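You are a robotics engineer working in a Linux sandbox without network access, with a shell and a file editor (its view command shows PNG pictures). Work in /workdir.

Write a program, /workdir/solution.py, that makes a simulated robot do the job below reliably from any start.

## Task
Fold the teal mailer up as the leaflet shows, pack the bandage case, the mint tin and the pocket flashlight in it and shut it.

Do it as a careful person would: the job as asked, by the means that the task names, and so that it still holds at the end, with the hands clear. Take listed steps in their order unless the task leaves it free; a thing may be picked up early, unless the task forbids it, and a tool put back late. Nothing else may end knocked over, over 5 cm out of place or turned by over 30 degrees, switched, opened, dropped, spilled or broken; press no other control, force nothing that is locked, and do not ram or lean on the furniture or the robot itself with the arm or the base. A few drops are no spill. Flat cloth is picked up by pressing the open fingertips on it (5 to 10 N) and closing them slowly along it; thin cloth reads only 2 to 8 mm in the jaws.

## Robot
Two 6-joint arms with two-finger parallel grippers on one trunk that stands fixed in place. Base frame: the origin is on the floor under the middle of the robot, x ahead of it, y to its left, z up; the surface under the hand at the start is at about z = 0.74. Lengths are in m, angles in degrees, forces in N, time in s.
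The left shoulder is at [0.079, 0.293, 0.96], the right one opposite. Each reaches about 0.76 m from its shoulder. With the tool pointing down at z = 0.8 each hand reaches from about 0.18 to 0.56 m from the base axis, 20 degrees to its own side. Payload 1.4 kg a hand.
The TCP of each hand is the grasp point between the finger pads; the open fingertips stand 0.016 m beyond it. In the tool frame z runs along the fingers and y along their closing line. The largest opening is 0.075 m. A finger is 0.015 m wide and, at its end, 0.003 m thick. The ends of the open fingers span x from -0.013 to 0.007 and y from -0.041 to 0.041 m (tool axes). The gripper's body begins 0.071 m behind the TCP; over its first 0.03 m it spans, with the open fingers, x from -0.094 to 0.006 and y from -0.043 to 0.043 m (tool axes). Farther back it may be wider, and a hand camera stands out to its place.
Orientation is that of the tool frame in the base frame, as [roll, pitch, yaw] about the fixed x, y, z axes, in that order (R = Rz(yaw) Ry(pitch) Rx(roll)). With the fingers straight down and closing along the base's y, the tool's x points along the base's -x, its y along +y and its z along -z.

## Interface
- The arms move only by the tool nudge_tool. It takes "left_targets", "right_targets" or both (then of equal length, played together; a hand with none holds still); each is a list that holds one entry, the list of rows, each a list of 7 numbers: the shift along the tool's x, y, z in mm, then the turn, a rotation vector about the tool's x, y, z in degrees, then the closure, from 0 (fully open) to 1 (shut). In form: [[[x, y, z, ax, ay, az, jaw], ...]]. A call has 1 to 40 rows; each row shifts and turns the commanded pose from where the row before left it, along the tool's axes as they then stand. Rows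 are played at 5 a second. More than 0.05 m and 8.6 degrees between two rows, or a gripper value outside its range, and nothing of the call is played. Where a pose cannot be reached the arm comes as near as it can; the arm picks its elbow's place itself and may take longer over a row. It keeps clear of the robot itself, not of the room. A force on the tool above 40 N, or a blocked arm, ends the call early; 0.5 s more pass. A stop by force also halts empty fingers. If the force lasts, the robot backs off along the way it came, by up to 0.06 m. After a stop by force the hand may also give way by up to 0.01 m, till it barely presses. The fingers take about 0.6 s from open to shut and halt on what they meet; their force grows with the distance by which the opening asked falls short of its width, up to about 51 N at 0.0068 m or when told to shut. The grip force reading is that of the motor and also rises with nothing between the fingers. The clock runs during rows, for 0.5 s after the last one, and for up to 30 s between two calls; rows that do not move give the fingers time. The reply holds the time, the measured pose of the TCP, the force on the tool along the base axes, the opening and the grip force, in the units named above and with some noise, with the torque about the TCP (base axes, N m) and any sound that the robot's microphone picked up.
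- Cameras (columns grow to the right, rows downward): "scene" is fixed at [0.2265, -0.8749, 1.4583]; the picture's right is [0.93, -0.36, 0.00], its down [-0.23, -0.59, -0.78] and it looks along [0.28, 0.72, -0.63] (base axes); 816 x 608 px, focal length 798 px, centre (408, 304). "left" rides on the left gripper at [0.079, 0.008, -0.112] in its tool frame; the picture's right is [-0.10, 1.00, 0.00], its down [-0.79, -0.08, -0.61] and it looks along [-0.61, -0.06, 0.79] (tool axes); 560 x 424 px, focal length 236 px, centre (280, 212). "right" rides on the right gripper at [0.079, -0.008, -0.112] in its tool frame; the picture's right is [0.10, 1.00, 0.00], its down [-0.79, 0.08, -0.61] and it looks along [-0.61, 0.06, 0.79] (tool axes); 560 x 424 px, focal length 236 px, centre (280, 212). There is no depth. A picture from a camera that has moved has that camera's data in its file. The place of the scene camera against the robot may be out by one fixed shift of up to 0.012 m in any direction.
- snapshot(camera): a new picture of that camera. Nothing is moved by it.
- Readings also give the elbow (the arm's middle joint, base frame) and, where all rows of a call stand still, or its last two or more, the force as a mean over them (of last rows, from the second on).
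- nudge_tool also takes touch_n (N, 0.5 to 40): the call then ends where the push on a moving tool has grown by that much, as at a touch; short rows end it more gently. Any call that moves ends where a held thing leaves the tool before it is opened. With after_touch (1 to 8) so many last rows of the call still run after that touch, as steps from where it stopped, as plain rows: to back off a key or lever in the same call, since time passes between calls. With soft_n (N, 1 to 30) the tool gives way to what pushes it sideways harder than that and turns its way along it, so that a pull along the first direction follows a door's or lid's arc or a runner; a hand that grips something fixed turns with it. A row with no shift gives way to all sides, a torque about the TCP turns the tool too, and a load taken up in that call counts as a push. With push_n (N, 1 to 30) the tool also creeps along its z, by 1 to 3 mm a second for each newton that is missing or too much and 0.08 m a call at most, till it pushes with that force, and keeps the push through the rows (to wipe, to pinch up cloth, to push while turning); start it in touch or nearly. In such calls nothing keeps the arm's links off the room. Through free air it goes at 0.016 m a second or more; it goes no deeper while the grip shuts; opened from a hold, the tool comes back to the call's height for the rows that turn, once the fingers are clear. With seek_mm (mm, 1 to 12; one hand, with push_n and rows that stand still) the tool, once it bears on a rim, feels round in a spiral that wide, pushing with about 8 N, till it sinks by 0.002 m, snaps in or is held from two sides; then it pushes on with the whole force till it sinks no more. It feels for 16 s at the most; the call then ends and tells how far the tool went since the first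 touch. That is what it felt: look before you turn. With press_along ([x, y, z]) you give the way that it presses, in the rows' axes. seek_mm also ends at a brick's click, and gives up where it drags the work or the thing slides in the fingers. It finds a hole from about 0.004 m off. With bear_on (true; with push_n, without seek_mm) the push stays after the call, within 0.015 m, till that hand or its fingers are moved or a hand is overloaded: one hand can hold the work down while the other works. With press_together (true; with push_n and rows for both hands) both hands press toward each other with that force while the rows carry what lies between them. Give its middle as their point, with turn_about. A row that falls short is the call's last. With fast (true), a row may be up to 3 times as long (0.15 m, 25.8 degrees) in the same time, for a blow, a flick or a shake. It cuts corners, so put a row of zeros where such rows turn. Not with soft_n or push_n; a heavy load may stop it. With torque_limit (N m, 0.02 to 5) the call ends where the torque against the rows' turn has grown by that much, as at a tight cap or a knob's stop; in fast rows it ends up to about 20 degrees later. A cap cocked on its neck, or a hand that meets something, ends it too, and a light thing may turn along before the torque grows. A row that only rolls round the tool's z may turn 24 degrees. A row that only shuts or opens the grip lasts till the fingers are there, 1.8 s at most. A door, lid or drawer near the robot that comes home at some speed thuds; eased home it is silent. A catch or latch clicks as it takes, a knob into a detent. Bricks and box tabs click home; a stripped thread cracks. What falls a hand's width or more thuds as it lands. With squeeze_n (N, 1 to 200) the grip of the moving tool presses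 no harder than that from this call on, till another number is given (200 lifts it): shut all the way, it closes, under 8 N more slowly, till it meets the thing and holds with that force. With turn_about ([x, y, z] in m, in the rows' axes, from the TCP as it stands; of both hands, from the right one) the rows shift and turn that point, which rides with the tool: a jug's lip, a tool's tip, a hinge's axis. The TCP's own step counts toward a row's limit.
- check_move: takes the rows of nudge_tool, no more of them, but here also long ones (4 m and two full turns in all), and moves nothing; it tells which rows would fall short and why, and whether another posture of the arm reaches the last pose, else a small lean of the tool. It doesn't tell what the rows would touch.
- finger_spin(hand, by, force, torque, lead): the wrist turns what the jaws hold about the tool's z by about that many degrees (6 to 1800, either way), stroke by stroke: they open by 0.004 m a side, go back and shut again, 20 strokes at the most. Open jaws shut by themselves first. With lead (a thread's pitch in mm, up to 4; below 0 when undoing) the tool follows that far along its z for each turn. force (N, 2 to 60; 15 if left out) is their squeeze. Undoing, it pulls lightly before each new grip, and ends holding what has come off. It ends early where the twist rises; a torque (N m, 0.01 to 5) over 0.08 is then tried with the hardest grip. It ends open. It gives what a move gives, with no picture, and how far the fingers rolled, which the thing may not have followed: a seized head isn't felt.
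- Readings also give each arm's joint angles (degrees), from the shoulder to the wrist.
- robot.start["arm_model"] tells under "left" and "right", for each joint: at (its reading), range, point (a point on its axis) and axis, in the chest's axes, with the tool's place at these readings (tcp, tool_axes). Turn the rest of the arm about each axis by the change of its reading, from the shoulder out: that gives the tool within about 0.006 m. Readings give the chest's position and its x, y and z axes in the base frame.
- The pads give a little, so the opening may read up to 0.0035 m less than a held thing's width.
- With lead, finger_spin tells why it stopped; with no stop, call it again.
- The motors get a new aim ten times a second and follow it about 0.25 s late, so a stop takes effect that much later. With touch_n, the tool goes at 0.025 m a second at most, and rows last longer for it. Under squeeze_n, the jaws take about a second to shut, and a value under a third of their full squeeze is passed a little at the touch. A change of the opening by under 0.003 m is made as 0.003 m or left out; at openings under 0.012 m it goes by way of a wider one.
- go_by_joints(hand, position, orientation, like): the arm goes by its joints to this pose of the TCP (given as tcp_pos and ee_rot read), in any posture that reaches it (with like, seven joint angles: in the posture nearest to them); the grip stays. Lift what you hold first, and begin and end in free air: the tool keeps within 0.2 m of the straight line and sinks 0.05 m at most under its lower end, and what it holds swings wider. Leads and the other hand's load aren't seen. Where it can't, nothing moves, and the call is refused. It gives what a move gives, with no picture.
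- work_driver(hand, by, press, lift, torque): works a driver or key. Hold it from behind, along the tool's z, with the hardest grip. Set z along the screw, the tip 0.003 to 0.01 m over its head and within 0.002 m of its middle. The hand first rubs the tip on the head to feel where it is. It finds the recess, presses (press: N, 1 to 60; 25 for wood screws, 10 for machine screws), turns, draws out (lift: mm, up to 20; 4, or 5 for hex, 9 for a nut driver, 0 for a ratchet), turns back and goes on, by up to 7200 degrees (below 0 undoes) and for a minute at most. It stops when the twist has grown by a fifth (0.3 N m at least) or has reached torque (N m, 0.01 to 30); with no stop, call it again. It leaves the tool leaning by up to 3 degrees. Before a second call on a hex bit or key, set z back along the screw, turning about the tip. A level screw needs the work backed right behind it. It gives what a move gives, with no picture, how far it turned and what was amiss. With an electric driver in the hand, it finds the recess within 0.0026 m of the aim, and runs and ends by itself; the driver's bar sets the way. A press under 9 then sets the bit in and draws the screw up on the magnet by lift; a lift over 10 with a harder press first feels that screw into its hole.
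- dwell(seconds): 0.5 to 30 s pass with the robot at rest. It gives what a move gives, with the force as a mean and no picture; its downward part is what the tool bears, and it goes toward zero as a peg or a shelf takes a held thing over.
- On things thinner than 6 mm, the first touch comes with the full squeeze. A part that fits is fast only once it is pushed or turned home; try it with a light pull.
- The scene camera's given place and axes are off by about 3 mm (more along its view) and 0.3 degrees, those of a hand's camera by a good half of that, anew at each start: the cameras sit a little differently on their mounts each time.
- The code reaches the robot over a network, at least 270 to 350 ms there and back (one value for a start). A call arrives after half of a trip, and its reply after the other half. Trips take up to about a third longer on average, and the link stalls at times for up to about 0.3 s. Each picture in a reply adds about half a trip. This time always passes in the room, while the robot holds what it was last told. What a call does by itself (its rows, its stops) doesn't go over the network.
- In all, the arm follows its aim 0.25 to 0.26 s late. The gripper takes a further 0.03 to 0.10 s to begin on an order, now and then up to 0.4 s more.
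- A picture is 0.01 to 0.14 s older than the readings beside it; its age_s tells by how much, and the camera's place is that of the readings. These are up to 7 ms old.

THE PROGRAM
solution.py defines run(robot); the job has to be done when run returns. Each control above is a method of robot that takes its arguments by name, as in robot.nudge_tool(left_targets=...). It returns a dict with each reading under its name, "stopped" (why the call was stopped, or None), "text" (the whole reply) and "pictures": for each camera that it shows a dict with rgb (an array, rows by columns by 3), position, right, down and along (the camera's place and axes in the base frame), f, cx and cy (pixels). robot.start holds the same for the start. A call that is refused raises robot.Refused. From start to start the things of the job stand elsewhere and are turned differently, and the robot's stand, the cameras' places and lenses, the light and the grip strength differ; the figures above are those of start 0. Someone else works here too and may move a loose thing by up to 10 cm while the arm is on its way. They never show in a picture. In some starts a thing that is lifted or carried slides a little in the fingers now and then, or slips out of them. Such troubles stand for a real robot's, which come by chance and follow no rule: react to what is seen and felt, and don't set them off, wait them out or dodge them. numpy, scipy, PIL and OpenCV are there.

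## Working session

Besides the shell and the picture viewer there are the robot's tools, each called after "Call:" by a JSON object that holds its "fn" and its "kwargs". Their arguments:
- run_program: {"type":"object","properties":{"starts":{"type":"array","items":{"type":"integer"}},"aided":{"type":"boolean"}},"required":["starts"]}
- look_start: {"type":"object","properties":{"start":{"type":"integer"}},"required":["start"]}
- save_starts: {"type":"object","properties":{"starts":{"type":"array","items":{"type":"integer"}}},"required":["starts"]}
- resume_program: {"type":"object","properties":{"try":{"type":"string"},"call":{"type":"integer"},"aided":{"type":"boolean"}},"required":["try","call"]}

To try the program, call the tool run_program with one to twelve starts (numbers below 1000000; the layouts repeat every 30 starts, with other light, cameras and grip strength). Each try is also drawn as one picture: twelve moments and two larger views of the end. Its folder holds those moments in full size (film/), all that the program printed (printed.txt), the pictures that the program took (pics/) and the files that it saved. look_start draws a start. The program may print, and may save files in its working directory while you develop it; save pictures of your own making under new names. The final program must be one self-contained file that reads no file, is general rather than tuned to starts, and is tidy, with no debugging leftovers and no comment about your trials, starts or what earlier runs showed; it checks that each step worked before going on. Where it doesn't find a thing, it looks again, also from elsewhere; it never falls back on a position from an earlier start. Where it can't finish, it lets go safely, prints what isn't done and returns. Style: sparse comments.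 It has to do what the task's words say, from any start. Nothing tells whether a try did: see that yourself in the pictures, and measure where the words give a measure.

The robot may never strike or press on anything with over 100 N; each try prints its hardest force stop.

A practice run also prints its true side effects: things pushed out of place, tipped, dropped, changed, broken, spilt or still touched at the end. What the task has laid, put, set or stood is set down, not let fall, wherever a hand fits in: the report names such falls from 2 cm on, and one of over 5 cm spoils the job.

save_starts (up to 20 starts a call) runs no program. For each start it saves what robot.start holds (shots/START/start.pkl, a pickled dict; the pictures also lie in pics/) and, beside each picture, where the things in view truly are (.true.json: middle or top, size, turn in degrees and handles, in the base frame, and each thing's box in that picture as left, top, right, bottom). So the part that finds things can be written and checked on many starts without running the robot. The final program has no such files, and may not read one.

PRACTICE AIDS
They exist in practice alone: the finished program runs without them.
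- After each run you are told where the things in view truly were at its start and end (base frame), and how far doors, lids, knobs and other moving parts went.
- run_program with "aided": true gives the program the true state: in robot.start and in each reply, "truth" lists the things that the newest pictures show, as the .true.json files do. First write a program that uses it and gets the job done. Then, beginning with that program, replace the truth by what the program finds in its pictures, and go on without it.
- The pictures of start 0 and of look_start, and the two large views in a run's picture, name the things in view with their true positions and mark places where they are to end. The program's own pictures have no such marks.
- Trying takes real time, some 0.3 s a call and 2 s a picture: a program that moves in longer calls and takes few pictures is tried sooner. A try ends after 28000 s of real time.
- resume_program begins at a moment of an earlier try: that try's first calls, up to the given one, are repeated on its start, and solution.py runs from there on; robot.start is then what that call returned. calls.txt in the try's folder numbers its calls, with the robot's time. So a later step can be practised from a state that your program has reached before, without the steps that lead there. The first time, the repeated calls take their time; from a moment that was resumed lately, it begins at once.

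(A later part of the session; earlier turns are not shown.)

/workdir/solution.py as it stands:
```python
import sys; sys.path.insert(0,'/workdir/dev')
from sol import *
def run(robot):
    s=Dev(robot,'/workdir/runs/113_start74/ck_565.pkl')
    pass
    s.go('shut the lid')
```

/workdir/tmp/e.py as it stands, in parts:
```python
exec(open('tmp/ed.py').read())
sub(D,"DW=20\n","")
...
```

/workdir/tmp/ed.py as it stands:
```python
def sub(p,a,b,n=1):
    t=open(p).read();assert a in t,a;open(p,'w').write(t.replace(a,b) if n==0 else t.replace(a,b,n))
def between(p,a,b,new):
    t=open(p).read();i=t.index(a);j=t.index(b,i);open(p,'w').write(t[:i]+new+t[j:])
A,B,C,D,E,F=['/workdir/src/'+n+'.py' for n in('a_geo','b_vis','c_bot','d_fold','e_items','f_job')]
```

```bash
cd /workdir; cat src/e_items.py src/f_job.py
```

```text
SLOTS={'mint tin':-50,'bandage case':7,'pocket flashlight':57}
FINGER=np.array([(6,0,16),(-4,2.5,16),(-25,6,-8),(6,6,-8),(-50,13,-30),(6,13,-30),(-94,21,-52),(-44,24,-60),(6,24,-60)])
BODY=np.vstack([grid((-94,-44,6),(-43,0,43),(-95,-71)),grid((-80,-10),(-32,32),(-200,-140)),grid((40,76,100),(-18,18),(-133,-109))])
def hand_points(goal):
    finger=FINGER+V(0,(1-goal.jaw)*37.5,0);return np.vstack([BODY,finger,finger*V(1,-1,1)])@goal.R.T+goal.p
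def nearest(A,B): return np.linalg.norm(A[:,None]-B,axis=-1).min(initial=999)
def level(a): return V(*ray(a),0)
def item_points(item,pose): return posed(border(rectangle(ITEMS[item][1]/2,ITEMS[item][2]/2,ITEM_HEIGHT),14)[0],pose)
class Grip:
    """A hold on an item: the fingers lean along it by tilt and across it by slant; turn is from its long side."""
    def __init__(s,turn,tilt,slant=0): s.turn,s.tilt,s.slant=turn,tilt,slant
    def at(s,pose,up=0,jaw=1,press=0,slant=None):
        ahead=level(pose[2]+s.turn);slant=s.slant if slant is None else slant
        along=(ahead*sind(s.tilt)-UP*cosd(s.tilt))*cosd(slant)+np.cross(UP,ahead)*sind(slant)
        return aim(posed((0,0,up),pose)-6*ahead,along,ahead,jaw,F=-press*UP)
class Packer(Folder):
    """Finding, moving and packing the items."""
    def leaflet_gap(s,X):
        Q=(X-posed((0,0,0),s.leaflet))@Rz(s.leaflet[2]);x,y,z=np.moveaxis(Q,-1,0)
        d=np.stack([-x,x-424,z*cosd(60)-y*sind(60),y-160])
        return (np.linalg.norm(np.maximum(d,0),axis=0)+np.minimum(d.max(0),0)).min(-1)
    def room(s,h,goal,item=None):
        """The least of a goal's margins: to the joints' limits, the robot, the table, the leaflet, the box and the items."""
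        P=hand_points(goal)
        card=card_points(s.angles());things=[posed(card[card[:,2]>8],s.box())]+[item_points(*other) for other in s.items.items() if other[0]!=item]
        return min(2*s.margin(h,goal)-4,np.minimum(np.maximum(P[:,0]-166,P[:,2]-872),P[:,0]-130).min(),P[:len(BODY),2].min()-TABLE-8,s.leaflet_gap(P)-20,nearest(P,np.vstack(things))-14)
    def hand_for(s,item): return 'left' if s.items[item][1]>s.box()[1] else 'right'
    def best_grip(s,h,item,packing,spare=0):
        pose=s.items[item];turns=(0,180) if packing or ITEMS[item][1]>62 else (0,90,180,270)
        grips=[Grip(turn,tilt,slant) for turn in turns for tilt in((26,) if packing else(-25,-10,10,26,42)) for slant in(0,-12,12)]
        def score(grip):
            room=min(s.room(h,grip.at(pose,up,0),item) for up in(0,105 if packing else 55))
            return min(room,20)-abs(grip.slant)/2-abs(grip.tilt-15)/10-grip.turn%180/30 if room>spare else -99
        score,grip=max(((score(grip),grip) for grip in grips),key=lambda pair:pair[0])
        return grip if score>-99 else None
    def spot_items(s,views,names):
        """Note where the views show the items; returns those that none shows well."""
        missing=[]
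        for item in names:
            pose,score=find_item(views,item);s.log('  item',item,pose,float(score),s.item_error(item,pose))
            if score>.72: s.items[item]=pose
            else: missing.append(item)
        return missing
    def lookout(s,h,x=300,y=290,yaw=0): return Goal((x,-y*SIDE[h],TABLE+240),Rz(yaw*SIDE[h])@DOWN,1)
    def hunt(s,names):
        """Look for items from one place after another."""
        for place in((300,290,0),(330,380,25),(330,200,-35),(270,420,-20),(400,300,0),(300,130,0),(260,330,60)):
            if not names: return
            s.move({h:[s.goal(h).slack().but(UP*max(0,TABLE+200-s.goal(h).p[2])),s.lookout(h,*place)] for h in HANDS},step=45)
            names=s.spot_items(s.look(*CAMERAS),names)
        if names: raise Trouble('cannot find the '+' or the '.join(names))
    def travel(s,h,goal,height,**options):
        now=s.goal(h).slack();top=TABLE+height
        s.move({h:[now.but(UP*max(0,top-now.tip()[2])),goal.but(UP*max(0,top-goal.tip()[2])),goal]},step=40,**options)
    def sight(s,h,item,hover):
        """Bring the hand over an item and look again until it lies where it is expected."""
        for _ in range(4):
            before=s.items[item];s.travel(h,hover(),120);views=s.look(h,search=False);pose,score=find_item(views,item);s.log('  sight',item,pose,float(score),s.item_error(item,pose))
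            if score<.55: s.hunt([item]);pose=s.items[item]
            pose[2]=before[2]+wrap(pose[2]-before[2],180);s.items[item]=pose
            if norm(pose-before)<22: return s.travel(h,hover(),120) if score<.55 else None
        raise Trouble(f'cannot get a good look at the {item}')
    def pick(s,h,item,packing):
        def hover():
            s.grip=s.best_grip(h,item,packing)
            if s.grip is None: raise Trouble(f'no grip on the {item}')
            return s.grip.at(s.items[item],55,0)
        s.sight(h,item,hover);grip,pose=s.grip,s.items[item];width=ITEMS[item][1 if grip.turn%180 else 2];jaw=max(0,1-(width+26)/75)
        s.move({h:[grip.at(pose,25,jaw)]});s.settle(h,2.5);s.move({h:[grip.at(pose,up,jaw) for up in(16,10,6,3,1)]+[grip.at(pose,0,jaw,2)]},hold=1);s.log('  down',grip.__dict__,s.lag(h),s.force(h))
        if s.lag(h)[2]<-19: raise Trouble(f'a finger stands on the {item}')
        s.move({h:[grip.at(pose,0,1-width/75,1),grip.at(pose)]},hold=2,squeeze_n=22)
        if abs(s.opening(h)-width)>7: raise Trouble(f'missed the {item}')
        s.move({h:[grip.at(pose,12),grip.at(pose,28)]},step=12,carrying=True);s.log('  picked',s.opening(h),s.lag(h),s.item_error(item,pose))
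        return grip
    def set_back(s,h,item,grip):
        """If the hand still holds the item, return it to where it lay."""
        if s.goal(h).jaw==1 and s.opening(h)>12: s.travel(h,grip.at(s.items[item],40),105);s.put(h,item,grip,s.items[item])
    def put(s,h,item,grip,pose,slant=None,floor=0):
        def P(up,jaw=1,press=0): return grip.at(pose,floor+up,jaw,press,slant)
        width=s.opening(h)
        if width<12: raise Trouble(f'lost the {item}')
        s.move({h:[P(24)]},step=20);s.settle(h,2,3);s.move({h:[P(8),P(3),P(0,press=3)]},step=8,hold=1);s.log('  put',s.lag(h),s.force(h),s.opening(h))
        if s.lag(h)[2]<-34: raise Trouble(f'the {item} caught on something')
        jaw=1-(width+9)/75;s.move({h:[P(0,jaw,1),P(0,jaw),P(0,jaw),P(20,jaw)]},step=10);s.move({h:[P(110,jaw)]});s.items[item]=V(*pose)
    def pull(s,h,item):
        """Draw an item that is out of reach nearer with the fingertips."""
        base=s.chain[h].points[0]
        def P(up,tilt,roll,back=0,F=(0,0,0)):
            ahead=level(heading(s.items[item][:2]-base[:2]));plate=ahead*cosd(tilt)+UP*sind(tilt)
            plate=plate*cosd(roll)+np.cross(UP,ahead)*sind(roll)
            return aim(posed((0,0,ITEM_HEIGHT+up),s.items[item])-ahead*(back+6),ahead*sind(tilt)-UP*cosd(tilt),plate,F=F)
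        def stance():
            for option in grid(range(10,76,5),(0,-60,60,-90,90)):
                if min(s.room(h,P(up,*option),item) for up in(-4,30))>2: return option
            raise Trouble(f'cannot reach the {item}')
        s.sight(h,item,lambda:P(30,*stance(),back=25).but(jaw=0));option=stance();ahead=unit(V(*s.items[item][:2]-base[:2],0))
        back=np.clip(norm(s.items[item][:2]-base[:2])-430,-120,170);F=-5*UP-2.5*ahead*np.sign(back);s.log('  pull',option,back)
        s.move({h:[P(25,*option),P(12,*option)]});s.settle(h,2.5)
        s.move({h:[P(6,*option),P(2,*option),P(0,*option),P(0,*option,F=-5*UP),P(0,*option,5*np.sign(back),F),P(0,*option,back,F),P(0,*option,back),P(50,*option,back)]},step=12)
        s.items[item]=s.items[item]-V(*ahead[:2]*back,0)
    def free_spot(s,h,item,busy):
        spots=grid(np.arange(340,560,15),np.arange(150,545,15)*-SIDE[h],[TABLE]);out=spots-s.chain[h].points[0]
        gaps=[np.linalg.norm(spots[:,None]-busy,axis=-1).min(1)-25-ITEMS[item][1]/2,s.leaflet_gap(spots[:,None])-110,490-np.hypot(*out[:,:2].T)]
        gaps+=[np.hypot(*(spots[:,:2]-pose[:2]).T)-100 for other,pose in s.items.items() if other!=item]
        i=(np.minimum(np.min(gaps,0),10)-np.hypot(*(spots[:,:2]-s.items[item][:2]).T)/25).argmax()
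        return V(*spots[i,:2],heading(out[i]))
    def shift(s,item,busy):
        """Move an item to a free place where it is easy to pick up."""
        h=s.hand_for(item)
        if s.best_grip(h,item,False) is None: s.pull(h,item);s.sight(h,item,lambda:Grip(0,26).at((*s.items[item][:2],0),70,0));return
        grip=s.pick(h,item,False);spot=s.free_spot(h,item,busy)-V(0,0,grip.turn);s.log('  spot',spot)
        try: s.move({h:[grip.at(spot,30)]},step=25,carrying=True);s.put(h,item,grip,spot)
        except Trouble: s.set_back(h,item,grip);raise
    def see_inside(s,h,item):
        """Note the item as packed if the hand's camera shows it on the box's floor."""
        view=s.look(h)[0];_,length,width=ITEMS[item]
        for hull in view.blobs(item):
            P=(np.array([view.ground(pixel,14) for pixel in hull[:,0]])-posed((0,0,0),s.box()))@Rz(s.box()[2]);share=cv2.contourArea(np.float32(P[:,:2]))/length/width
            s.log('  inside',P.mean(0),share)
            if share>.55 and(abs(P.mean(0)[:2])<(90,48)).all(): s.packed.add(item);s.items.pop(item,None)
        return item in s.packed
    def look_inside(s,item):
        for h in HANDS:
            s.park();s.travel(h,s.at(h,(35,-20,125),lean(20),jaw=0),125)
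            if s.see_inside(h,item): return True
    def pack(s,item):
        h=s.hand_for(item);grip=s.pick(h,item,True);slant=9*np.sign(-SLOTS[item])*(abs(SLOTS[item])>30)
        def slot(x=SLOTS[item],y=2): return V(*posed((x,y,0),s.box())[:2],s.box()[2]+90-grip.turn)
        way=[grip.at(s.items[item],105),grip.at(slot(235*SIDE[h],-15),105,slant=0),grip.at(slot(y=-8),100,slant=slant)]
        try:
            s.move({h:way},step=25,carrying=True);s.glance(h);s.move({h:[grip.at(slot(),80,slant=slant)]},carrying=True)
            s.put(h,item,grip,slot(),slant,CARD)
        except Trouble: s.set_back(h,item,grip);raise
        if not s.see_inside(h,item): raise Trouble(f'the {item} is not in the box')
FOOTPRINT=np.c_[np.vstack([edge[0][::3] for edge in EDGES.values()]),np.zeros(sum(len(edge[0][::3]) for edge in EDGES.values()))]
SIDE_WORK=np.array([(x*side,y,z) for side in(-1,1) for x,y,z in((245,92,0),(262,178,70),(205,178,70),(338,5,0),(355,100,70),(295,5,0),(205,92,0))])
FRONT_WORK=np.array([(35,-170,0),(35,-215,0)])
PRESS_POINTS={'left outer':[(-140,0)],'right outer':[(140,0)],'front':[(0,-100),(60,-100),(-60,-100)],'lid':[(0,180)],
    **{f'{h} {name}':[(side*x,y)] for h,side in SIDE.items() for name,x,y in(('back ear',125,95),('front ear',125,-95),('wing',120,195))}}
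class Job(Packer):
    def survey(s):
        """Find the blank, the leaflet and the items."""
        s.items={};s.packed=set();start=s.x.copy(),s.P.copy()
        for place in((300,290,0),(330,200,25),(300,380,-10),(260,330,60)):
            s.x,s.P=(part.copy() for part in start);s.move({h:[s.lookout(h,*place)] for h in HANDS},step=45);views=[s.view(name) for name in CAMERAS]
            pose,scores=seek(views,'card',blank_shape(),(420,0,0),(260,320,180),(20,20,8));s.doubt('box',(8,8,3),pose);s.log('blank',pose,scores*100)
            if scores.max()<.4: continue
            s.refine(views,(30,20,12,8,5,3,3))
            s.leaflet,scores=seek(views,'print',leaflet_shape(),(720,-200,-90),(324,324,50),(12,12,5));s.log('leaflet',s.leaflet,scores*100);s.show(views)
            if scores.max()>.4 and s.stray(views)<.1: break
        else: raise Trouble('cannot find the mailer and its leaflet')
        s.edge=table_edge(views);missing=s.spot_items(views,list(ITEMS));s.locate_leaflet();s.hunt(missing)
    def locate_leaflet(s):
        middle=posed((140,40,0),s.leaflet);h='left' if middle[1]>0 else 'right';tip=V(350,-150*SIDE[h],TABLE+230);ahead=level(heading(middle-tip))
        s.move({h:[aim(tip,ahead*.6-UP,ahead,0)]},step=45)
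        fits=[seek([view],'print',leaflet_shape(),s.leaflet,(96,96,16),(8,8,4)) for view in s.look('scene',h)]
        s.leaflet=max(fits,key=lambda fit:fit[1][0])[0];s.log('leaflet',*[x for fit in fits for x in(fit[0],fit[1]*100)])
    def choose_poses(s):
        """Where the front wall is folded and where the rest: near the middle, but clear of the leaflet."""
        def best(poses,ideal,shape):
            return min(poses,key=lambda p:norm((p-ideal)*V(1,1,5))+8*max(0,26-s.leaflet_gap(posed(shape,p))))
        x=max(420,s.edge+153);s.front_pose=best(grid([x],range(0,151,10),range(-96,-73,2)),V(x,0,-90),FOOTPRINT)
        s.side_pose=best(grid(range(355,386,10),range(0,111,10),(-94,-90,-86)),V(385,0,-90),np.vstack([FOOTPRINT,SIDE_WORK]));s.log('poses',s.edge,s.front_pose,s.side_pose)
    def route(s,start,target):
        """Poses from start to target, bowed so that the blank keeps off the leaflet and within reach."""
        shift=V(*(target-start)[:2],wrap(target[2]-start[2]));u=np.linspace(0,1,max(5,int(abs(shift[2])/7)))[:,None]
        def cost(route):
            gaps=np.array([s.leaflet_gap(posed(FOOTPRINT,pose)) for pose in route])
            return np.sum(np.maximum(0,24-gaps)**2+np.maximum(0,abs(route[:,0]-400)-60)**2/9)/len(route)
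        routes=[(start+shift*u+V(*bow,0)*np.sin(np.pi*u),norm(bow)) for bow in grid(range(-120,61,20),range(-60,121,20))]
        return min(routes,key=lambda pair:cost(pair[0])+pair[1]/8)[0]
    def press_point(s,h,tip,F=(0,0,0)):
        out=tip-s.chain[h].points[0];tilt=np.interp(norm(out[:2]),(430,570),(0,.65))
        return aim(tip,level(heading(out))*tilt+V(0,.17*SIDE[h],-1),level(20*SIDE[h]),F=F)
    def stroke(s,route):
        """Both hands press on the blank and slide it along a part of a route."""
        panels=frames(s.angles());points=[(*p,CARD) for name,spots in PRESS_POINTS.items() for p in spots if panels[name][0][2,2]>cosd(12)]
        tracks=np.array([posed(points,pose) for pose in route]).swapaxes(0,1)
        def margin(pair):
            left,right=tracks[list(pair)];reach=max(np.hypot(*(t-s.chain[h].points[0])[:,:2].T).max() for h,t in zip(HANDS,(left,right)))
            return min((left-right)[:,1].min()-170,min(left[:,0].min(),right[:,0].min())-s.edge-25,570-reach,40)+10*(pair==(0,1))
        pair=max(np.ndindex(len(points),len(points)),key=margin);s.log('  stroke',pair,margin(pair),route[0],route[-1]);tracks=dict(zip(HANDS,tracks[list(pair)]))
        before=s.box();s.move({h:[s.goal(h).but(UP*max(0,TABLE+110-s.goal(h).p[2])),s.press_point(h,t[0]+UP*90)] for h,t in tracks.items()},step=45);s.look(*HANDS)
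        if norm(s.box()-before)>15: return
        s.move({h:[s.press_point(h,t[0]+UP*up) for up in(20,10,4,0)]+[s.press_point(h,t[0],-5*UP)] for h,t in tracks.items()},step=20)
        s.move({h:[s.press_point(h,tip,3.3*v/(norm(v)+.5)-5*UP) for tip,v in zip(t,np.gradient(t,axis=0))] for h,t in tracks.items()},step=15,turn=4)
        s.log('  slid',*[s.lag(h) for h in HANDS]);s.move({h:[s.press_point(h,t[-1]+UP*up) for up in(0,20,90)] for h,t in tracks.items()},step=20)
        s.doubt('box',(10,10,4),route[-1]);s.look(*CAMERAS)
    def drag(s,target,tolerance=(7,9,3)):
        for _ in range(14):
            if (abs(s.off(target))<tolerance).all(): return
            route=s.route(s.box(),target);turn=abs(route[-1,2]-route[0,2])
            s.stroke(route[:int(np.ceil(len(route)/np.ceil(turn/45+.01)))])
        raise Trouble('cannot slide the blank into place')
    def busy(s):
        """Points of the table that the blank or the fingers will pass over."""
        poses=[*s.route(s.box(),s.front_pose),*s.route(s.front_pose,s.side_pose)]
        wings=[(side*155+70*cosd(a),61+70*sind(a),0) for side in(-1,1) for a in range(0,360,30)]
        places=[posed(FOOTPRINT[::2],pose) for pose in poses]+[posed(FRONT_WORK,s.front_pose),posed(np.vstack([SIDE_WORK[SIDE_WORK[:,2]==0],wings]),s.side_pose)]
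        return np.vstack(places)
    def in_the_way(s,item,busy):
        return nearest(item_points(item,s.items[item])*V(1,1,0),busy*V(1,1,0))<20 or s.best_grip(s.hand_for(item),item,True,7) is None
    def withdraw(s):
        """The working hand leaves first, then the one that holds the card down."""
        for h in sorted(HANDS,key=lambda h:h in s.held):
            try: s.back_off(h)
            except Trouble: continue
    def achieve(s,what,step,done,creases=(),tries=3):
        """Do a step, look at the result, and do it again until it shows."""
        for _ in range(tries):
            if done(): return
            s.check(what)
            try: step()
            except Trouble as trouble: s.log('TROUBLE',str(trouble)[:50],s.ang());s.withdraw()
            s.park();s.views=s.look(*CAMERAS,creases=creases)
        if not done(): raise Trouble(f'could not {what}')
    def clear_table(s):
        busy=s.busy()
        for item in sorted(ITEMS,key=lambda item:s.items[item][0]):
            def step():
                try: s.shift(item,busy)
                except Trouble: s.withdraw();s.hunt([item]);raise
            s.achieve(f'move the {item} aside',step,lambda:not s.in_the_way(item,busy),tries=5)
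    def fold_at(s,pose,creases,step,least,watch=(),tries=4):
        def placed_step(): s.drag(pose,(12,14,5) if pose is s.front_pose else (22,22,7));step()
        s.achieve(f'fold the {creases[0]}',placed_step,lambda:sum(map(s.angle,creases))>least,(*creases,*watch),tries)
    def erect(s):
        s.drag(s.side_pose,(22,22,7));s.check('erect');s.close_sides();s.park();s.look(*CAMERAS)
    def pack_item(s,item):
        def step():
            try:
                if s.best_grip(s.hand_for(item),item,True): s.pack(item)
                else: s.shift(item,posed(grid(range(-200,201,20),range(-80,141,20),[0]),s.box()))
            except Trouble:
                s.withdraw()
                if not s.look_inside(item): s.hunt([item])
        s.achieve(f'pack the {item}',step,lambda:item in s.packed,tries=7)
    def steps(s):
        yield 'find the things',s.survey
        yield 'choose a place to work',s.choose_poses
        yield 'clear the place',s.clear_table
        yield 'place the blank',lambda:s.achieve('place the blank',lambda:s.drag(s.front_pose),lambda:(abs(s.off(s.front_pose))<(7,9,3)).all())
        yield 'fold the front wall',lambda:s.fold_at(s.front_pose,['front'],s.fold_front,85,[h+' front ear' for h in HANDS],7)
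        yield 'shift the blank',lambda:s.achieve('shift the blank',lambda:s.drag(s.side_pose),lambda:(abs(s.off(s.side_pose))<(7,9,3)).all())
        for h in HANDS: yield f'fold the {h} front ear',lambda:s.fold_at(s.side_pose,[h+' front ear'],lambda:s.fold_front_ear(h),72)
        for h in HANDS: yield f'fold the {h} back ear',lambda:s.fold_at(s.side_pose,[h+' back ear'],lambda:s.fold_back_ear(h),72)
        for h in HANDS: yield f'curl the {h} side',lambda:s.fold_at(s.side_pose,[h+' inner',h+' top'],lambda:s.curl_side(h),11)
        yield 'close the sides',s.erect
        for item in SLOTS: yield f'pack the {item}',lambda:s.pack_item(item)
        for h in HANDS: yield f'fold the {h} wing',lambda:s.achieve(f'fold the {h} wing',lambda:s.fold_wing(h),lambda:s.angle(h+' wing')>75,(h+' wing',))
        yield 'fold the tuck',lambda:s.achieve('fold the tuck',lambda:s.backed('left',s.crease_tuck),lambda:s.angle('tuck')>42,['lid'])
        yield 'shut the lid',lambda:s.achieve('shut the lid',lambda:s.backed('left',s.shut_lid),lambda:s.pressed and s.angle('lid')>83,['lid'],4)
def run(robot):
    job=Job(robot);steps=job.steps()
    for name,step in steps:
        try: step()
        except Trouble as trouble:
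            job.withdraw();print(f'Stopped: {trouble}. Not done:',', '.join([name]+[later for later,_ in steps]));return
    print('The mailer is folded, packed and shut.')
```

```bash
cd /workdir; python3 - <<'E'
exec(open('tmp/ed.py').read())
sub(E,"SLOTS={'mint tin':-50,'bandage case':7,","SLOTS={'bandage case':7,'mint tin':-50,")
E
python3 tmp/final.py /tmp/final.py; awk 'length>120{print FILENAME":"FNR": "$0}' /tmp/final.py; python3 -m pyflakes /tmp/final.py 2>&1 | head; sed -n 1,140p /tmp/final.py
```

```text
2149 lines; 3 too long
/tmp/final.py:1043:         """One fingertip holds the base down; the other, in the notch, squeezes the front wall's edge and turns it up."""
/tmp/final.py:1243:         """One finger raises the side strip and leads its end over the ears and down inside; the other backs the wall."""
/tmp/final.py:1602:         """The least of a goal's margins: to the joints' limits, the robot, the table, the leaflet, the box and the items."""
python3.13: No module named pyflakes
"""Fold the teal mailer, pack three things in it and shut it.

Lengths are in mm, angles in degrees, forces in N. In the box's frame X points right, Y toward the lid and Z up.
"""
import re

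import cv2
import numpy as np
from scipy.ndimage import map_coordinates
from scipy.optimize import least_squares
from scipy.spatial.transform import Rotation

HANDS = ('left', 'right')
SIDE = {'left': -1, 'right': 1}
OTHER = {'left': 'right', 'right': 'left'}
TABLE = 740.0
CARD = 2.5


def V(*a):
    return np.array(a, float)


UP = V(0, 0, 1)
DOWN = np.diag([-1.0, 1, -1])


def norm(v):
    return np.linalg.norm(v)


def unit(v):
    return np.asarray(v, float) / norm(v)


def sind(a):
    return np.sin(np.radians(a))


def cosd(a):
    return np.cos(np.radians(a))


def ray(a):
    return V(cosd(a), sind(a))


def heading(v):
    return np.degrees(np.arctan2(v[1], v[0]))


def wrap(a, period=360):
    return (a + period / 2) % period - period / 2


def rv(v):
    return cv2.Rodrigues(np.radians(np.asarray(v, float)))[0]


def logR(R):
    return np.degrees(Rotation.from_matrix(R).as_rotvec())


def Rz(a):
    return rv([0, 0, a])


def posed(points, pose):
    """Points of a thing on the table at pose (x, y, yaw), in the base frame."""
    return np.asarray(points, float) @ Rz(pose[2]).T + V(pose[0], pose[1], TABLE)


def grid(*axes):
    return np.stack(np.meshgrid(*axes, indexing='ij'), -1).reshape(-1, len(axes))


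def border(polygon, step):
    """Points along a closed polygon and its direction at each."""
    points, tangents = [], []
    polygon = np.asarray(polygon, float)
    for a, b in zip(polygon, np.roll(polygon, -1, 0)):
        n = max(1, round(norm(b - a) / step))
        points += [a + (b - a) * (i + 0.5) / n for i in range(n)]
        tangents += [unit(b - a)] * n
    return np.array(points), np.array(tangents)


def rectangle(x, y, z=0):
    return np.array([(-x, -y, z), (x, -y, z), (x, y, z), (-x, y, z)], float)


class Chain:
    """Kinematics of one arm's six moving joints."""
    MOVING = [0, 1, 3, 4, 5, 6]

    def __init__(self, model, chest):
        self.at = np.array(model['at'])[self.MOVING]
        self.range = np.array(model['range'])[self.MOVING]
        self.axes = np.array([unit(model['axis'][i]) for i in self.MOVING])
        self.points = np.array(model['point'])[self.MOVING] * 1000 + chest
        self.p0 = np.array(model['tcp']) * 1000 + chest
        self.R0 = Rotation.from_matrix(np.array(model['tool_axes']).T).as_matrix()

    def links(self, q):
        R, t, axes, points = np.eye(3), np.zeros(3), [], []
        for axis, point, turn in zip(self.axes, self.points, q - self.at):
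            axes.append(R @ axis)
            points.append(R @ point + t)
            Q = rv(axis * turn)
            t = t + R @ (point - Q @ point)
            R = R @ Q
        return R @ self.p0 + t, R @ self.R0, np.array(axes), np.array(points)

    def pose(self, q):
        return self.links(q)[:2]

    def jacobian(self, q):
        p, R, axes, points = self.links(q)
        return p, R, np.vstack([np.cross(axes, p - points).T * np.pi / 180, axes.T])

    def solve(self, p, R, q):
        """Joint angles near q for a tool pose, and the error that is left."""
        weight = V(1, 1, 1, 3, 3, 3)
        for _ in range(40):
            p1, R1, J = self.jacobian(q)
            error = np.r_[p - p1, logR(R @ R1.T)] * weight
            if np.abs(error).max() < 0.02:
                break
            J = J * weight[:, None]
            step = np.linalg.solve(J.T @ J + 0.02 * np.eye(6), J.T @ error)
            q = q + step * min(1, 20 / np.abs(step).max())
        return q, norm(error)

    def nearest(self, p, R, q):
        """As solve, but off the joints' limits and a straight elbow, at the cost of the tool's tilt."""

        def error(q):
            p1, R1 = self.pose(q)
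            return np.r_[p - p1, logR(R @ R1.T) / 2]
        low, high = self.range[:, 0] + V(2, 2, 26, 2, 2, 2), self.range[:, 1] - 2
```

```bash
cd /workdir; python3 - <<'E'
exec(open('tmp/ed.py').read())
sub(D,"One fingertip holds the base down; the other, in the notch, squeezes the front wall's edge and turns it up.","One fingertip holds the base down; the other, in the notch, grips the front wall's edge and turns it up.")
sub(D,"One finger raises the side strip and leads its end over the ears and down inside; the other backs the wall.","One finger leads the side strip up, over the ears and down inside; the other backs the wall.")
sub(E,"The least of a goal's margins: to the joints' limits, the robot, the table, the leaflet, the box and the items.","The least of a goal's margins to the joints' limits, the robot, the table and the things on it.")
E
python3 tmp/final.py; awk 'length>120{print FILENAME":"FNR": "$0}' solution.py; grep -n "log\b\|check\b\|show\b\|peek\|truth" solution.py; cp solution.py /tmp/final_117.py
```

```text
2149 lines; 0 too long
463:    """The x of the table's near edge: the last straight step in colour across the views, if they show one."""
1635:        """Note where the views show the items; returns those that none shows well."""
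```

Call:
{"fn": "run_program", "kwargs": {"starts": [81,82,83,84,86,87,88,89,93,94,99,109]}}

```text
start 81: the program ran to its end; ended at 932 s after 476 calls; force stops 0; side effects: none; picture: runs/117_start81/film.png
truly, at the start (base frame, m): teal mailer middle [0.351, 0.013, 0.741], turned -108.0 degrees; bandage case middle [0.498, 0.325, 0.748], turned 83.0 degrees; teal mailer inside top [0.355, 0.012, 0.743], turned -108.0 degrees; mint tin middle [0.567, 0.172, 0.748], turned 135.0 degrees; pocket flashlight middle [0.416, -0.468, 0.748], turned 104.0 degrees; teal mailer right front ear middle [0.221, -0.08, 0.741], turned to -0.0 degrees (shut 90.0, open 0.0); teal mailer right outer wall middle [0.309, -0.12, 0.741], turned to 0.0 degrees (shut 90.0, open 0.0); teal mailer right wall top middle [0.297, -0.157, 0.741], turned to 0.0 degrees (shut 90.0, open 0.0); teal mailer right inner wall middle [0.285, -0.193, 0.741], turned to 0.0 degrees (shut 90.0, open 0.0); teal mailer front wall middle [0.259, 0.042, 0.741], turned to 0.0 degrees (shut 90.0, open 0.0); teal mailer right back ear middle [0.403, -0.138, 0.741], turned to 0.0 degrees (shut 90.0, open 0.0); mail time stamp middle [0.4, 0.84, 0.83], turned 180.0 degrees; teal mailer back wall middle [0.444, -0.017, 0.741], turned to -0.0 degrees (shut 90.0, open 0.0); teal mailer right lid wing middle [0.499, -0.159, 0.741], turned to 0.0 degrees (shut 90.0, open 0.0); teal mailer left inner wall middle [0.417, 0.219, 0.741], turned to 0.0 degrees (shut 90.0, open 0.0); teal mailer left front ear middle [0.299, 0.163, 0.741], turned to -0.0 degrees (shut 90.0, open 0.0)
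truly, at the end (base frame, m): teal mailer left wall top middle [0.424, 0.102, 0.813], turned to 88.1 degrees (shut 90.0, open 0.0); teal mailer right wall top middle [0.378, -0.093, 0.813], turned to 88.9 degrees (shut 90.0, open 0.0); teal mailer left outer wall middle [0.425, 0.105, 0.777], turned to 89.6 degrees (shut 90.0, open 0.0); teal mailer left lid wing middle [0.424, 0.094, 0.784], turned to 89.4 degrees (shut 90.0, open 0.0); teal mailer left inner wall middle [0.424, 0.098, 0.778], turned to 91.3 degrees (shut 90.0, open 0.0); teal mailer right outer wall middle [0.377, -0.097, 0.777], turned to 89.6 degrees (shut 90.0, open 0.0); teal mailer right lid wing middle [0.381, -0.086, 0.784], turned to 89.4 degrees (shut 90.0, open 0.0); teal mailer right inner wall middle [0.379, -0.09, 0.778], turned to 90.5 degrees (shut 90.0, open 0.0); teal mailer front wall middle [0.341, 0.018, 0.777], turned to 89.3 degrees (shut 90.0, open 0.0); teal mailer tuck flap middle [0.344, 0.018, 0.776], turned to 88.6 degrees (shut 90.0, open 0.0); teal mailer lid middle [0.402, 0.004, 0.81], turned to 91.0 degrees (shut 90.0, open 0.0); teal mailer back wall middle [0.461, -0.01, 0.777], turned to 91.0 degrees (shut 90.0, open 0.0)
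truly, parts that move: teal mailer right front ear turns from 90 (shut) to 0 (open) degrees: -0 at the start, -78.9 to 162.3 on the way, 89.6 at the end; teal mailer right outer wall turns from 90 (shut) to 0 (open) degrees: 0 at the start, 0 to 90.5 on the way, 89.6 at the end; teal mailer right wall top turns from 90 (shut) to 0 (open) degrees: 0 at the start, -0.6 to 91.3 on the way, 88.9 at the end; teal mailer right inner wall turns from 90 (shut) to 0 (open) degrees: 0 at the start, 0 to 137.2 on the way, 90.5 at the end; teal mailer front wall turns from 90 (shut) to 0 (open) degrees: 0 at the start, 0 to 161.8 on the way, 89.3 at the end; teal mailer right back ear turns from 90 (shut) to 0 (open) degrees: 0 at the start, 0 to 172 on the way, 89.5 at the end; teal mailer back wall turns from 90 (shut) to 0 (open) degrees: -0 at the start, -0 to 91.1 on the way, 91 at the end; teal mailer right lid wing turns from 90 (shut) to 0 (open) degrees: 0 at the start, 0 to 172 on the way, 89.4 at the end
The mailer is folded, packed and shut.

start 82: the program crashed; ended at 1389 s after 1183 calls; force stops 0; side effects: welcome box is still touched; welcome box left front ear is still touched; picture: runs/117_start82/film.png
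truly, at the start (base frame, m): teal mailer middle [0.521, 0.108, 0.741], turned 54.0 degrees; bandage case middle [0.412, 0.437, 0.748], turned -167.0 degrees; teal mailer inside top [0.517, 0.11, 0.743], turned 54.0 degrees; mint tin middle [0.603, 0.397, 0.748], turned -55.0 degrees; pocket flashlight middle [0.37, -0.31, 0.748], turned -46.0 degrees; teal mailer left inner wall middle [0.395, -0.068, 0.741], turned to 0.0 degrees (shut 90.0, open 0.0); teal mailer left back ear middle [0.369, 0.06, 0.741], turned to 0.0 degrees (shut 90.0, open 0.0); teal mailer left wall top middle [0.417, -0.037, 0.741], turned to 0.0 degrees (shut 90.0, open 0.0); teal mailer left lid wing middle [0.295, 0.123, 0.741], turned to 0.0 degrees (shut 90.0, open 0.0); teal mailer left outer wall middle [0.44, -0.005, 0.741], turned to 0.0 degrees (shut 90.0, open 0.0); teal mailer left front ear middle [0.524, -0.052, 0.741], turned to -0.0 degrees (shut 90.0, open 0.0); teal mailer back wall middle [0.442, 0.164, 0.741], turned to -0.0 degrees (shut 90.0, open 0.0); teal mailer lid middle [0.364, 0.22, 0.741], turned to -0.0 degrees (shut 90.0, open 0.0); teal mailer tuck flap middle [0.29, 0.273, 0.741], turned to -0.0 degrees (shut 90.0, open 0.0); teal mailer right lid wing middle [0.433, 0.316, 0.741], turned to 0.0 degrees (shut 90.0, open 0.0); teal mailer front wall middle [0.599, 0.051, 0.741], turned to 0.0 degrees (shut 90.0, open 0.0)
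truly, at the end (base frame, m): teal mailer middle [0.395, 0.0, 0.741], turned -87.0 degrees; bandage case middle [0.438, 0.475, 0.748], turned -155.0 degrees; teal mailer inside top [0.399, 0.0, 0.743], turned -87.0 degrees; mint tin middle [0.603, 0.397, 0.748], turned -55.0 degrees; pocket flashlight middle [0.365, -0.406, 0.748], turned -20.0 degrees; teal mailer left front ear middle [0.34, 0.072, 0.776], turned to 153.5 degrees (shut 90.0, open 0.0); teal mailer front wall middle [0.332, -0.004, 0.777], turned to 86.8 degrees (shut 90.0, open 0.0); teal mailer right outer wall middle [0.403, -0.139, 0.742], turned to 0.0 degrees (shut 90.0, open 0.0); teal mailer back wall middle [0.492, 0.005, 0.741], turned to 0.0 degrees (shut 90.0, open 0.0); teal mailer right back ear middle [0.498, -0.122, 0.742], turned to 0.0 degrees (shut 90.0, open 0.0); teal mailer left outer wall middle [0.387, 0.139, 0.742], turned to 0.0 degrees (shut 90.0, open 0.0); teal mailer right front ear middle [0.319, -0.125, 0.775], turned to -44.4 degrees (shut 90.0, open 0.0); teal mailer right wall top middle [0.405, -0.178, 0.742], turned to 0.0 degrees (shut 90.0, open 0.0); teal mailer left wall top middle [0.385, 0.177, 0.742], turned to 0.0 degrees (shut 90.0, open 0.0); teal mailer right inner wall middle [0.408, -0.216, 0.742], turned to -0.0 degrees (shut 90.0, open 0.0); teal mailer left back ear middle [0.483, 0.133, 0.742], turned to 0.1 degrees (shut 90.0, open 0.0)
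truly, parts that move: teal mailer left inner wall turns from 90 (shut) to 0 (open) degrees: 0 at the start, 0 to 0 on the way, -0 at the end; teal mailer left back ear turns from 90 (shut) to 0 (open) degrees: 0 at the start, 0 to 0.2 on the way, 0.1 at the end; teal mailer left wall top turns from 90 (shut) to 0 (open) degrees: 0 at the start, 0 to 0.1 on the way, 0 at the end; teal mailer left lid wing turns from 90 (shut) to 0 (open) degrees: 0 at the start, 0 to 0.1 on the way, 0 at the end; teal mailer left outer wall turns from 90 (shut) to 0 (open) degrees: 0 at the start, 0 to 0.2 on the way, 0 at the end; teal mailer left front ear turns from 90 (shut) to 0 (open) degrees: -0 at the start, -78 to 153.5 on the way, 153.5 at the end; teal mailer back wall turns from 90 (shut) to 0 (open) degrees: -0 at the start, -0.1 to -0 on the way, 0 at the end; teal mailer lid turns from 90 (shut) to 0 (open) degrees: -0 at the start, -0 to -0 on the way, -0 at the end
^^^^^^
  File "solution.py", line 704, in move
    return self.move({**rest, **idle}, step, turn, carrying=carrying, **options) if all(rest.values()) else None
           ~~~~~~~~~^^^^^^^^^^^^^^^^^^^^^^^^^^^^^^^^^^^^^^^^^^^^^^^^^^^^^^^^^^^^
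  File "solution.py", line 704, in move
    return self.move({**rest, **idle}, step, turn, carrying=carrying, **options) if all(rest.values()) else None
           ~~~~~~~~~^^^^^^^^^^^^^^^^^^^^^^^^^^^^^^^^^^^^^^^^^^^^^^^^^^^^^^^^^^^^
  File "solution.py", line 704, in move
    return self.move({**rest, **idle}, step, turn, carrying=carrying, **options) if all(rest.values()) else None
           ~~~~~~~~~^^^^^^^^^^^^^^^^^^^^^^^^^^^^^^^^^^^^^^^^^^^^^^^^^^^^^^^^^^^^
  [Previous line repeated 977 more times]
  File "solution.py", line 682, in move
    reply = self.call(
        'nudge_tool', **{h + '_targets': [list(map(row, part, part[1:]))] for h, part in parts.items()},
        **options
    )
  File "solution.py", line 561, in call
    reply = getattr(self.robot, control)(**arguments)
    ~~~~~~~~~^^^^^^^^^^^^^^^^^^^^^^^^^^^^^^^^^^^^^^^^^^^^^^^^^^^^^^^^^^^^^^^^^^^^^^^^^^^^^^^^^^^^
    for chunk in iterable:
                 ^^^^^^^^
    yield from _iterencode_dict(o, _current_indent_level)
    yield from chunks
    yield from chunks
    yield from chunks
    yield from chunks
    yield buf + _floatstr(value)
                ~~~~~~~~~^^^^^^^
RecursionError: maximum recursion depth exceeded

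start 83: the program ran to its end; ended at 916 s after 470 calls; force stops 0; side effects: none; picture: runs/117_start83/film.png
truly, at the start (base frame, m): teal mailer middle [0.41, -0.129, 0.741], turned -80.0 degrees; bandage case middle [0.315, 0.206, 0.748], turned -125.0 degrees; teal mailer inside top [0.414, -0.129, 0.743], turned -80.0 degrees; mint tin middle [0.563, 0.194, 0.748], turned -127.0 degrees; pocket flashlight middle [0.377, -0.427, 0.748], turned 14.0 degrees; teal mailer front wall middle [0.315, -0.147, 0.741], turned to 0.0 degrees (shut 90.0, open 0.0); teal mailer right front ear middle [0.339, -0.272, 0.741], turned to -0.0 degrees (shut 90.0, open 0.0); teal mailer right outer wall middle [0.435, -0.266, 0.741], turned to 0.0 degrees (shut 90.0, open 0.0); teal mailer right wall top middle [0.442, -0.304, 0.741], turned to 0.0 degrees (shut 90.0, open 0.0); teal mailer left front ear middle [0.293, -0.021, 0.741], turned to -0.0 degrees (shut 90.0, open 0.0); teal mailer left inner wall middle [0.371, 0.083, 0.741], turned to 0.0 degrees (shut 90.0, open 0.0); teal mailer back wall middle [0.506, -0.112, 0.741], turned to -0.0 degrees (shut 90.0, open 0.0); teal mailer left wall top middle [0.378, 0.046, 0.741], turned to 0.0 degrees (shut 90.0, open 0.0); teal mailer right back ear middle [0.527, -0.237, 0.741], turned to 0.0 degrees (shut 90.0, open 0.0); teal mailer right inner wall middle [0.449, -0.342, 0.741], turned to 0.0 degrees (shut 90.0, open 0.0); teal mailer left outer wall middle [0.385, 0.007, 0.741], turned to 0.0 degrees (shut 90.0, open 0.0)
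truly, at the end (base frame, m): teal mailer right wall top middle [0.389, -0.086, 0.813], turned to 87.0 degrees (shut 90.0, open 0.0); teal mailer left wall top middle [0.422, 0.112, 0.813], turned to 83.1 degrees (shut 90.0, open 0.0); teal mailer right outer wall middle [0.389, -0.089, 0.777], turned to 89.6 degrees (shut 90.0, open 0.0); teal mailer right lid wing middle [0.391, -0.078, 0.784], turned to 89.8 degrees (shut 90.0, open 0.0); teal mailer right inner wall middle [0.39, -0.082, 0.778], turned to 92.4 degrees (shut 90.0, open 0.0); teal mailer left outer wall middle [0.423, 0.115, 0.777], turned to 89.7 degrees (shut 90.0, open 0.0); teal mailer left lid wing middle [0.422, 0.104, 0.784], turned to 89.2 degrees (shut 90.0, open 0.0); teal mailer left inner wall middle [0.421, 0.108, 0.778], turned to 96.3 degrees (shut 90.0, open 0.0); teal mailer front wall middle [0.344, 0.023, 0.777], turned to 89.3 degrees (shut 90.0, open 0.0); teal mailer tuck flap middle [0.347, 0.023, 0.776], turned to 88.5 degrees (shut 90.0, open 0.0); teal mailer lid middle [0.406, 0.013, 0.81], turned to 91.1 degrees (shut 90.0, open 0.0); teal mailer back wall middle [0.466, 0.003, 0.777], turned to 91.1 degrees (shut 90.0, open 0.0)
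truly, parts that move: teal mailer front wall turns from 90 (shut) to 0 (open) degrees: 0 at the start, 0 to 161.7 on the way, 89.3 at the end; teal mailer right front ear turns from 90 (shut) to 0 (open) degrees: -0 at the start, -78.9 to 163.5 on the way, 89.6 at the end; teal mailer right outer wall turns from 90 (shut) to 0 (open) degrees: 0 at the start, 0 to 90.4 on the way, 89.6 at the end; teal mailer right wall top turns from 90 (shut) to 0 (open) degrees: 0 at the start, -0.6 to 90.6 on the way, 87 at the end; teal mailer left front ear turns from 90 (shut) to 0 (open) degrees: -0 at the start, -78.9 to 166.3 on the way, 89.6 at the end; teal mailer left inner wall turns from 90 (shut) to 0 (open) degrees: 0 at the start, 0 to 139.7 on the way, 96.3 at the end; teal mailer back wall turns from 90 (shut) to 0 (open) degrees: -0 at the start, -0.1 to 92 on the way, 91.1 at the end; teal mailer left wall top turns from 90 (shut) to 0 (open) degrees: 0 at the start, -0.6 to 85.2 on the way, 83.1 at the end
The mailer is folded, packed and shut.

start 84: the program ran to its end; ended at 1043 s after 538 calls; force stops 0; side effects: none; picture: runs/117_start84/film.png
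truly, at the start (base frame, m): teal mailer middle [0.375, -0.001, 0.741], turned -106.0 degrees; bandage case middle [0.493, 0.357, 0.748], turned -158.0 degrees; teal mailer inside top [0.378, -0.002, 0.743], turned -106.0 degrees; mint tin middle [0.292, 0.233, 0.748], turned -107.0 degrees; pocket flashlight middle [0.476, -0.25, 0.748], turned 154.0 degrees; teal mailer left front ear middle [0.318, 0.148, 0.741], turned to -0.0 degrees (shut 90.0, open 0.0); teal mailer left inner wall middle [0.434, 0.207, 0.741], turned to 0.0 degrees (shut 90.0, open 0.0); teal mailer left wall top middle [0.424, 0.17, 0.741], turned to 0.0 degrees (shut 90.0, open 0.0); teal mailer left outer wall middle [0.413, 0.132, 0.741], turned to 0.0 degrees (shut 90.0, open 0.0); teal mailer right front ear middle [0.247, -0.098, 0.741], turned to -0.0 degrees (shut 90.0, open 0.0); teal mailer front wall middle [0.282, 0.025, 0.741], turned to 0.0 degrees (shut 90.0, open 0.0); teal mailer right outer wall middle [0.336, -0.135, 0.741], turned to 0.0 degrees (shut 90.0, open 0.0); teal mailer left back ear middle [0.502, 0.095, 0.741], turned to 0.0 degrees (shut 90.0, open 0.0); teal mailer right wall top middle [0.326, -0.172, 0.741], turned to 0.0 degrees (shut 90.0, open 0.0); teal mailer right inner wall middle [0.315, -0.209, 0.741], turned to 0.0 degrees (shut 90.0, open 0.0); teal mailer right back ear middle [0.431, -0.15, 0.741], turned to 0.0 degrees (shut 90.0, open 0.0)
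truly, at the end (base frame, m): teal mailer right wall top middle [0.386, -0.086, 0.813], turned to 90.0 degrees (shut 90.0, open 0.0); teal mailer left wall top middle [0.434, 0.108, 0.813], turned to 88.9 degrees (shut 90.0, open 0.0); teal mailer right outer wall middle [0.386, -0.09, 0.777], turned to 89.6 degrees (shut 90.0, open 0.0); teal mailer right lid wing middle [0.389, -0.079, 0.784], turned to 89.9 degrees (shut 90.0, open 0.0); teal mailer right inner wall middle [0.387, -0.083, 0.778], turned to 89.5 degrees (shut 90.0, open 0.0); teal mailer left outer wall middle [0.435, 0.111, 0.777], turned to 89.6 degrees (shut 90.0, open 0.0); teal mailer left lid wing middle [0.433, 0.099, 0.784], turned to 91.0 degrees (shut 90.0, open 0.0); teal mailer left inner wall middle [0.433, 0.104, 0.778], turned to 90.5 degrees (shut 90.0, open 0.0); teal mailer front wall middle [0.35, 0.026, 0.777], turned to 89.3 degrees (shut 90.0, open 0.0); teal mailer tuck flap middle [0.353, 0.025, 0.776], turned to 88.5 degrees (shut 90.0, open 0.0); teal mailer lid middle [0.411, 0.011, 0.81], turned to 91.2 degrees (shut 90.0, open 0.0)
truly, parts that move: teal mailer left front ear turns from 90 (shut) to 0 (open) degrees: -0 at the start, -78.9 to 166.8 on the way, 89.6 at the end; teal mailer left inner wall turns from 90 (shut) to 0 (open) degrees: 0 at the start, 0 to 139.1 on the way, 90.5 at the end; teal mailer left wall top turns from 90 (shut) to 0 (open) degrees: 0 at the start, -0.6 to 90.4 on the way, 88.9 at the end; teal mailer left outer wall turns from 90 (shut) to 0 (open) degrees: 0 at the start, 0 to 90.6 on the way, 89.6 at the end; teal mailer right front ear turns from 90 (shut) to 0 (open) degrees: -0 at the start, -78.9 to 163.2 on the way, 89.6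 at the end; teal mailer front wall turns from 90 (shut) to 0 (open) degrees: 0 at the start, -0.1 to 161.7 on the way, 89.3 at the end; teal mailer right outer wall turns from 90 (shut) to 0 (open) degrees: 0 at the start, 0 to 90.5 on the way, 89.6 at the end; teal mailer left back ear turns from 90 (shut) to 0 (open) degrees: 0 at the start, 0 to 172 on the way, 89.6 at the end
The mailer is folded, packed and shut.

start 86: the program ran to its end; ended at 933 s after 501 calls; force stops 0; side effects: none; picture: runs/117_start86/film.png
truly, at the start (base frame, m): teal mailer middle [0.466, -0.126, 0.741], turned -27.0 degrees; bandage case middle [0.359, 0.204, 0.748], turned 82.0 degrees; teal mailer inside top [0.467, -0.122, 0.743], turned -27.0 degrees; mint tin middle [0.46, 0.274, 0.748], turned 49.0 degrees; pocket flashlight middle [0.514, -0.369, 0.748], turned -170.0 degrees; teal mailer left front ear middle [0.308, -0.153, 0.741], turned to -0.0 degrees (shut 90.0, open 0.0); teal mailer left outer wall middle [0.342, -0.063, 0.741], turned to 0.0 degrees (shut 90.0, open 0.0); teal mailer left wall top middle [0.307, -0.045, 0.741], turned to 0.0 degrees (shut 90.0, open 0.0); teal mailer left inner wall middle [0.273, -0.028, 0.741], turned to 0.0 degrees (shut 90.0, open 0.0); teal mailer front wall middle [0.422, -0.212, 0.741], turned to 0.0 degrees (shut 90.0, open 0.0); teal mailer left back ear middle [0.395, 0.017, 0.741], turned to 0.0 degrees (shut 90.0, open 0.0); teal mailer left lid wing middle [0.447, 0.1, 0.741], turned to 0.0 degrees (shut 90.0, open 0.0); teal mailer back wall middle [0.509, -0.039, 0.741], turned to -0.0 degrees (shut 90.0, open 0.0); teal mailer right front ear middle [0.536, -0.269, 0.741],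 turned to -0.0 degrees (shut 90.0, open 0.0); teal mailer right outer wall middle [0.59, -0.188, 0.741], turned to 0.0 degrees (shut 90.0, open 0.0); teal mailer lid middle [0.553, 0.046, 0.741], turned to -0.0 degrees (shut 90.0, open 0.0)
truly, at the end (base frame, m): teal mailer right wall top middle [0.389, -0.099, 0.813], turned to 88.9 degrees (shut 90.0, open 0.0); teal mailer left wall top middle [0.433, 0.096, 0.813], turned to 88.0 degrees (shut 90.0, open 0.0); teal mailer right outer wall middle [0.388, -0.103, 0.777], turned to 89.6 degrees (shut 90.0, open 0.0); teal mailer right lid wing middle [0.391, -0.092, 0.784], turned to 89.2 degrees (shut 90.0, open 0.0); teal mailer right inner wall middle [0.389, -0.096, 0.778], turned to 90.5 degrees (shut 90.0, open 0.0); teal mailer left outer wall middle [0.434, 0.099, 0.777], turned to 89.6 degrees (shut 90.0, open 0.0); teal mailer left lid wing middle [0.433, 0.088, 0.784], turned to 89.2 degrees (shut 90.0, open 0.0); teal mailer left inner wall middle [0.432, 0.092, 0.778], turned to 91.4 degrees (shut 90.0, open 0.0); teal mailer front wall middle [0.351, 0.012, 0.777], turned to 89.3 degrees (shut 90.0, open 0.0); teal mailer tuck flap middle [0.354, 0.011, 0.776], turned to 88.4 degrees (shut 90.0, open 0.0); teal mailer lid middle [0.411, -0.002, 0.81], turned to 91.2 degrees (shut 90.0, open 0.0)
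truly, parts that move: teal mailer left front ear turns from 90 (shut) to 0 (open) degrees: -0 at the start, -78.9 to 163.3 on the way, 89.6 at the end; teal mailer left outer wall turns from 90 (shut) to 0 (open) degrees: 0 at the start, 0 to 90.5 on the way, 89.6 at the end; teal mailer left wall top turns from 90 (shut) to 0 (open) degrees: 0 at the start, -0.6 to 90.5 on the way, 88 at the end; teal mailer left inner wall turns from 90 (shut) to 0 (open) degrees: 0 at the start, 0 to 138.3 on the way, 91.4 at the end; teal mailer front wall turns from 90 (shut) to 0 (open) degrees: 0 at the start, 0 to 161.6 on the way, 89.3 at the end; teal mailer left back ear turns from 90 (shut) to 0 (open) degrees: 0 at the start, 0 to 172 on the way, 89.6 at the end; teal mailer left lid wing turns from 90 (shut) to 0 (open) degrees: 0 at the start, -3.4 to 172 on the way, 89.2 at the end; teal mailer back wall turns from 90 (shut) to 0 (open) degrees: -0 at the start, -0 to 92.2 on the way, 91 at the end
The mailer is folded, packed and shut.

start 87: the program ran to its end; ended at 995 s after 512 calls; force stops 0; side effects: none; picture: runs/117_start87/film.png
truly, at the start (base frame, m): teal mailer middle [0.332, 0.111, 0.741], turned -94.0 degrees; bandage case middle [0.409, 0.441, 0.748], turned -3.0 degrees; teal mailer inside top [0.336, 0.111, 0.743], turned -94.0 degrees; mint tin middle [0.207, 0.355, 0.748], turned -165.0 degrees; pocket flashlight middle [0.403, -0.412, 0.748], turned 143.0 degrees; teal mailer left inner wall middle [0.347, 0.327, 0.741], turned to 0.0 degrees (shut 90.0, open 0.0); teal mailer left wall top middle [0.344, 0.288, 0.741], turned to 0.0 degrees (shut 90.0, open 0.0); teal mailer left outer wall middle [0.341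, 0.25, 0.741], turned to 0.0 degrees (shut 90.0, open 0.0); teal mailer left front ear middle [0.245, 0.245, 0.741], turned to -0.0 degrees (shut 90.0, open 0.0); teal mailer right front ear middle [0.227, -0.01, 0.741], turned to -0.0 degrees (shut 90.0, open 0.0); teal mailer right outer wall middle [0.322, -0.028, 0.741], turned to 0.0 degrees (shut 90.0, open 0.0); teal mailer right wall top middle [0.319, -0.066, 0.741], turned to 0.0 degrees (shut 90.0, open 0.0); teal mailer left back ear middle [0.436, 0.232, 0.741], turned to 0.0 degrees (shut 90.0, open 0.0); teal mailer right inner wall middle [0.317, -0.105, 0.741], turned to 0.0 degrees (shut 90.0, open 0.0); teal mailer front wall middle [0.235, 0.118, 0.741], turned to 0.0 degrees (shut 90.0, open 0.0); teal mailer right back ear middle [0.418, -0.023, 0.741], turned to 0.0 degrees (shut 90.0, open 0.0)
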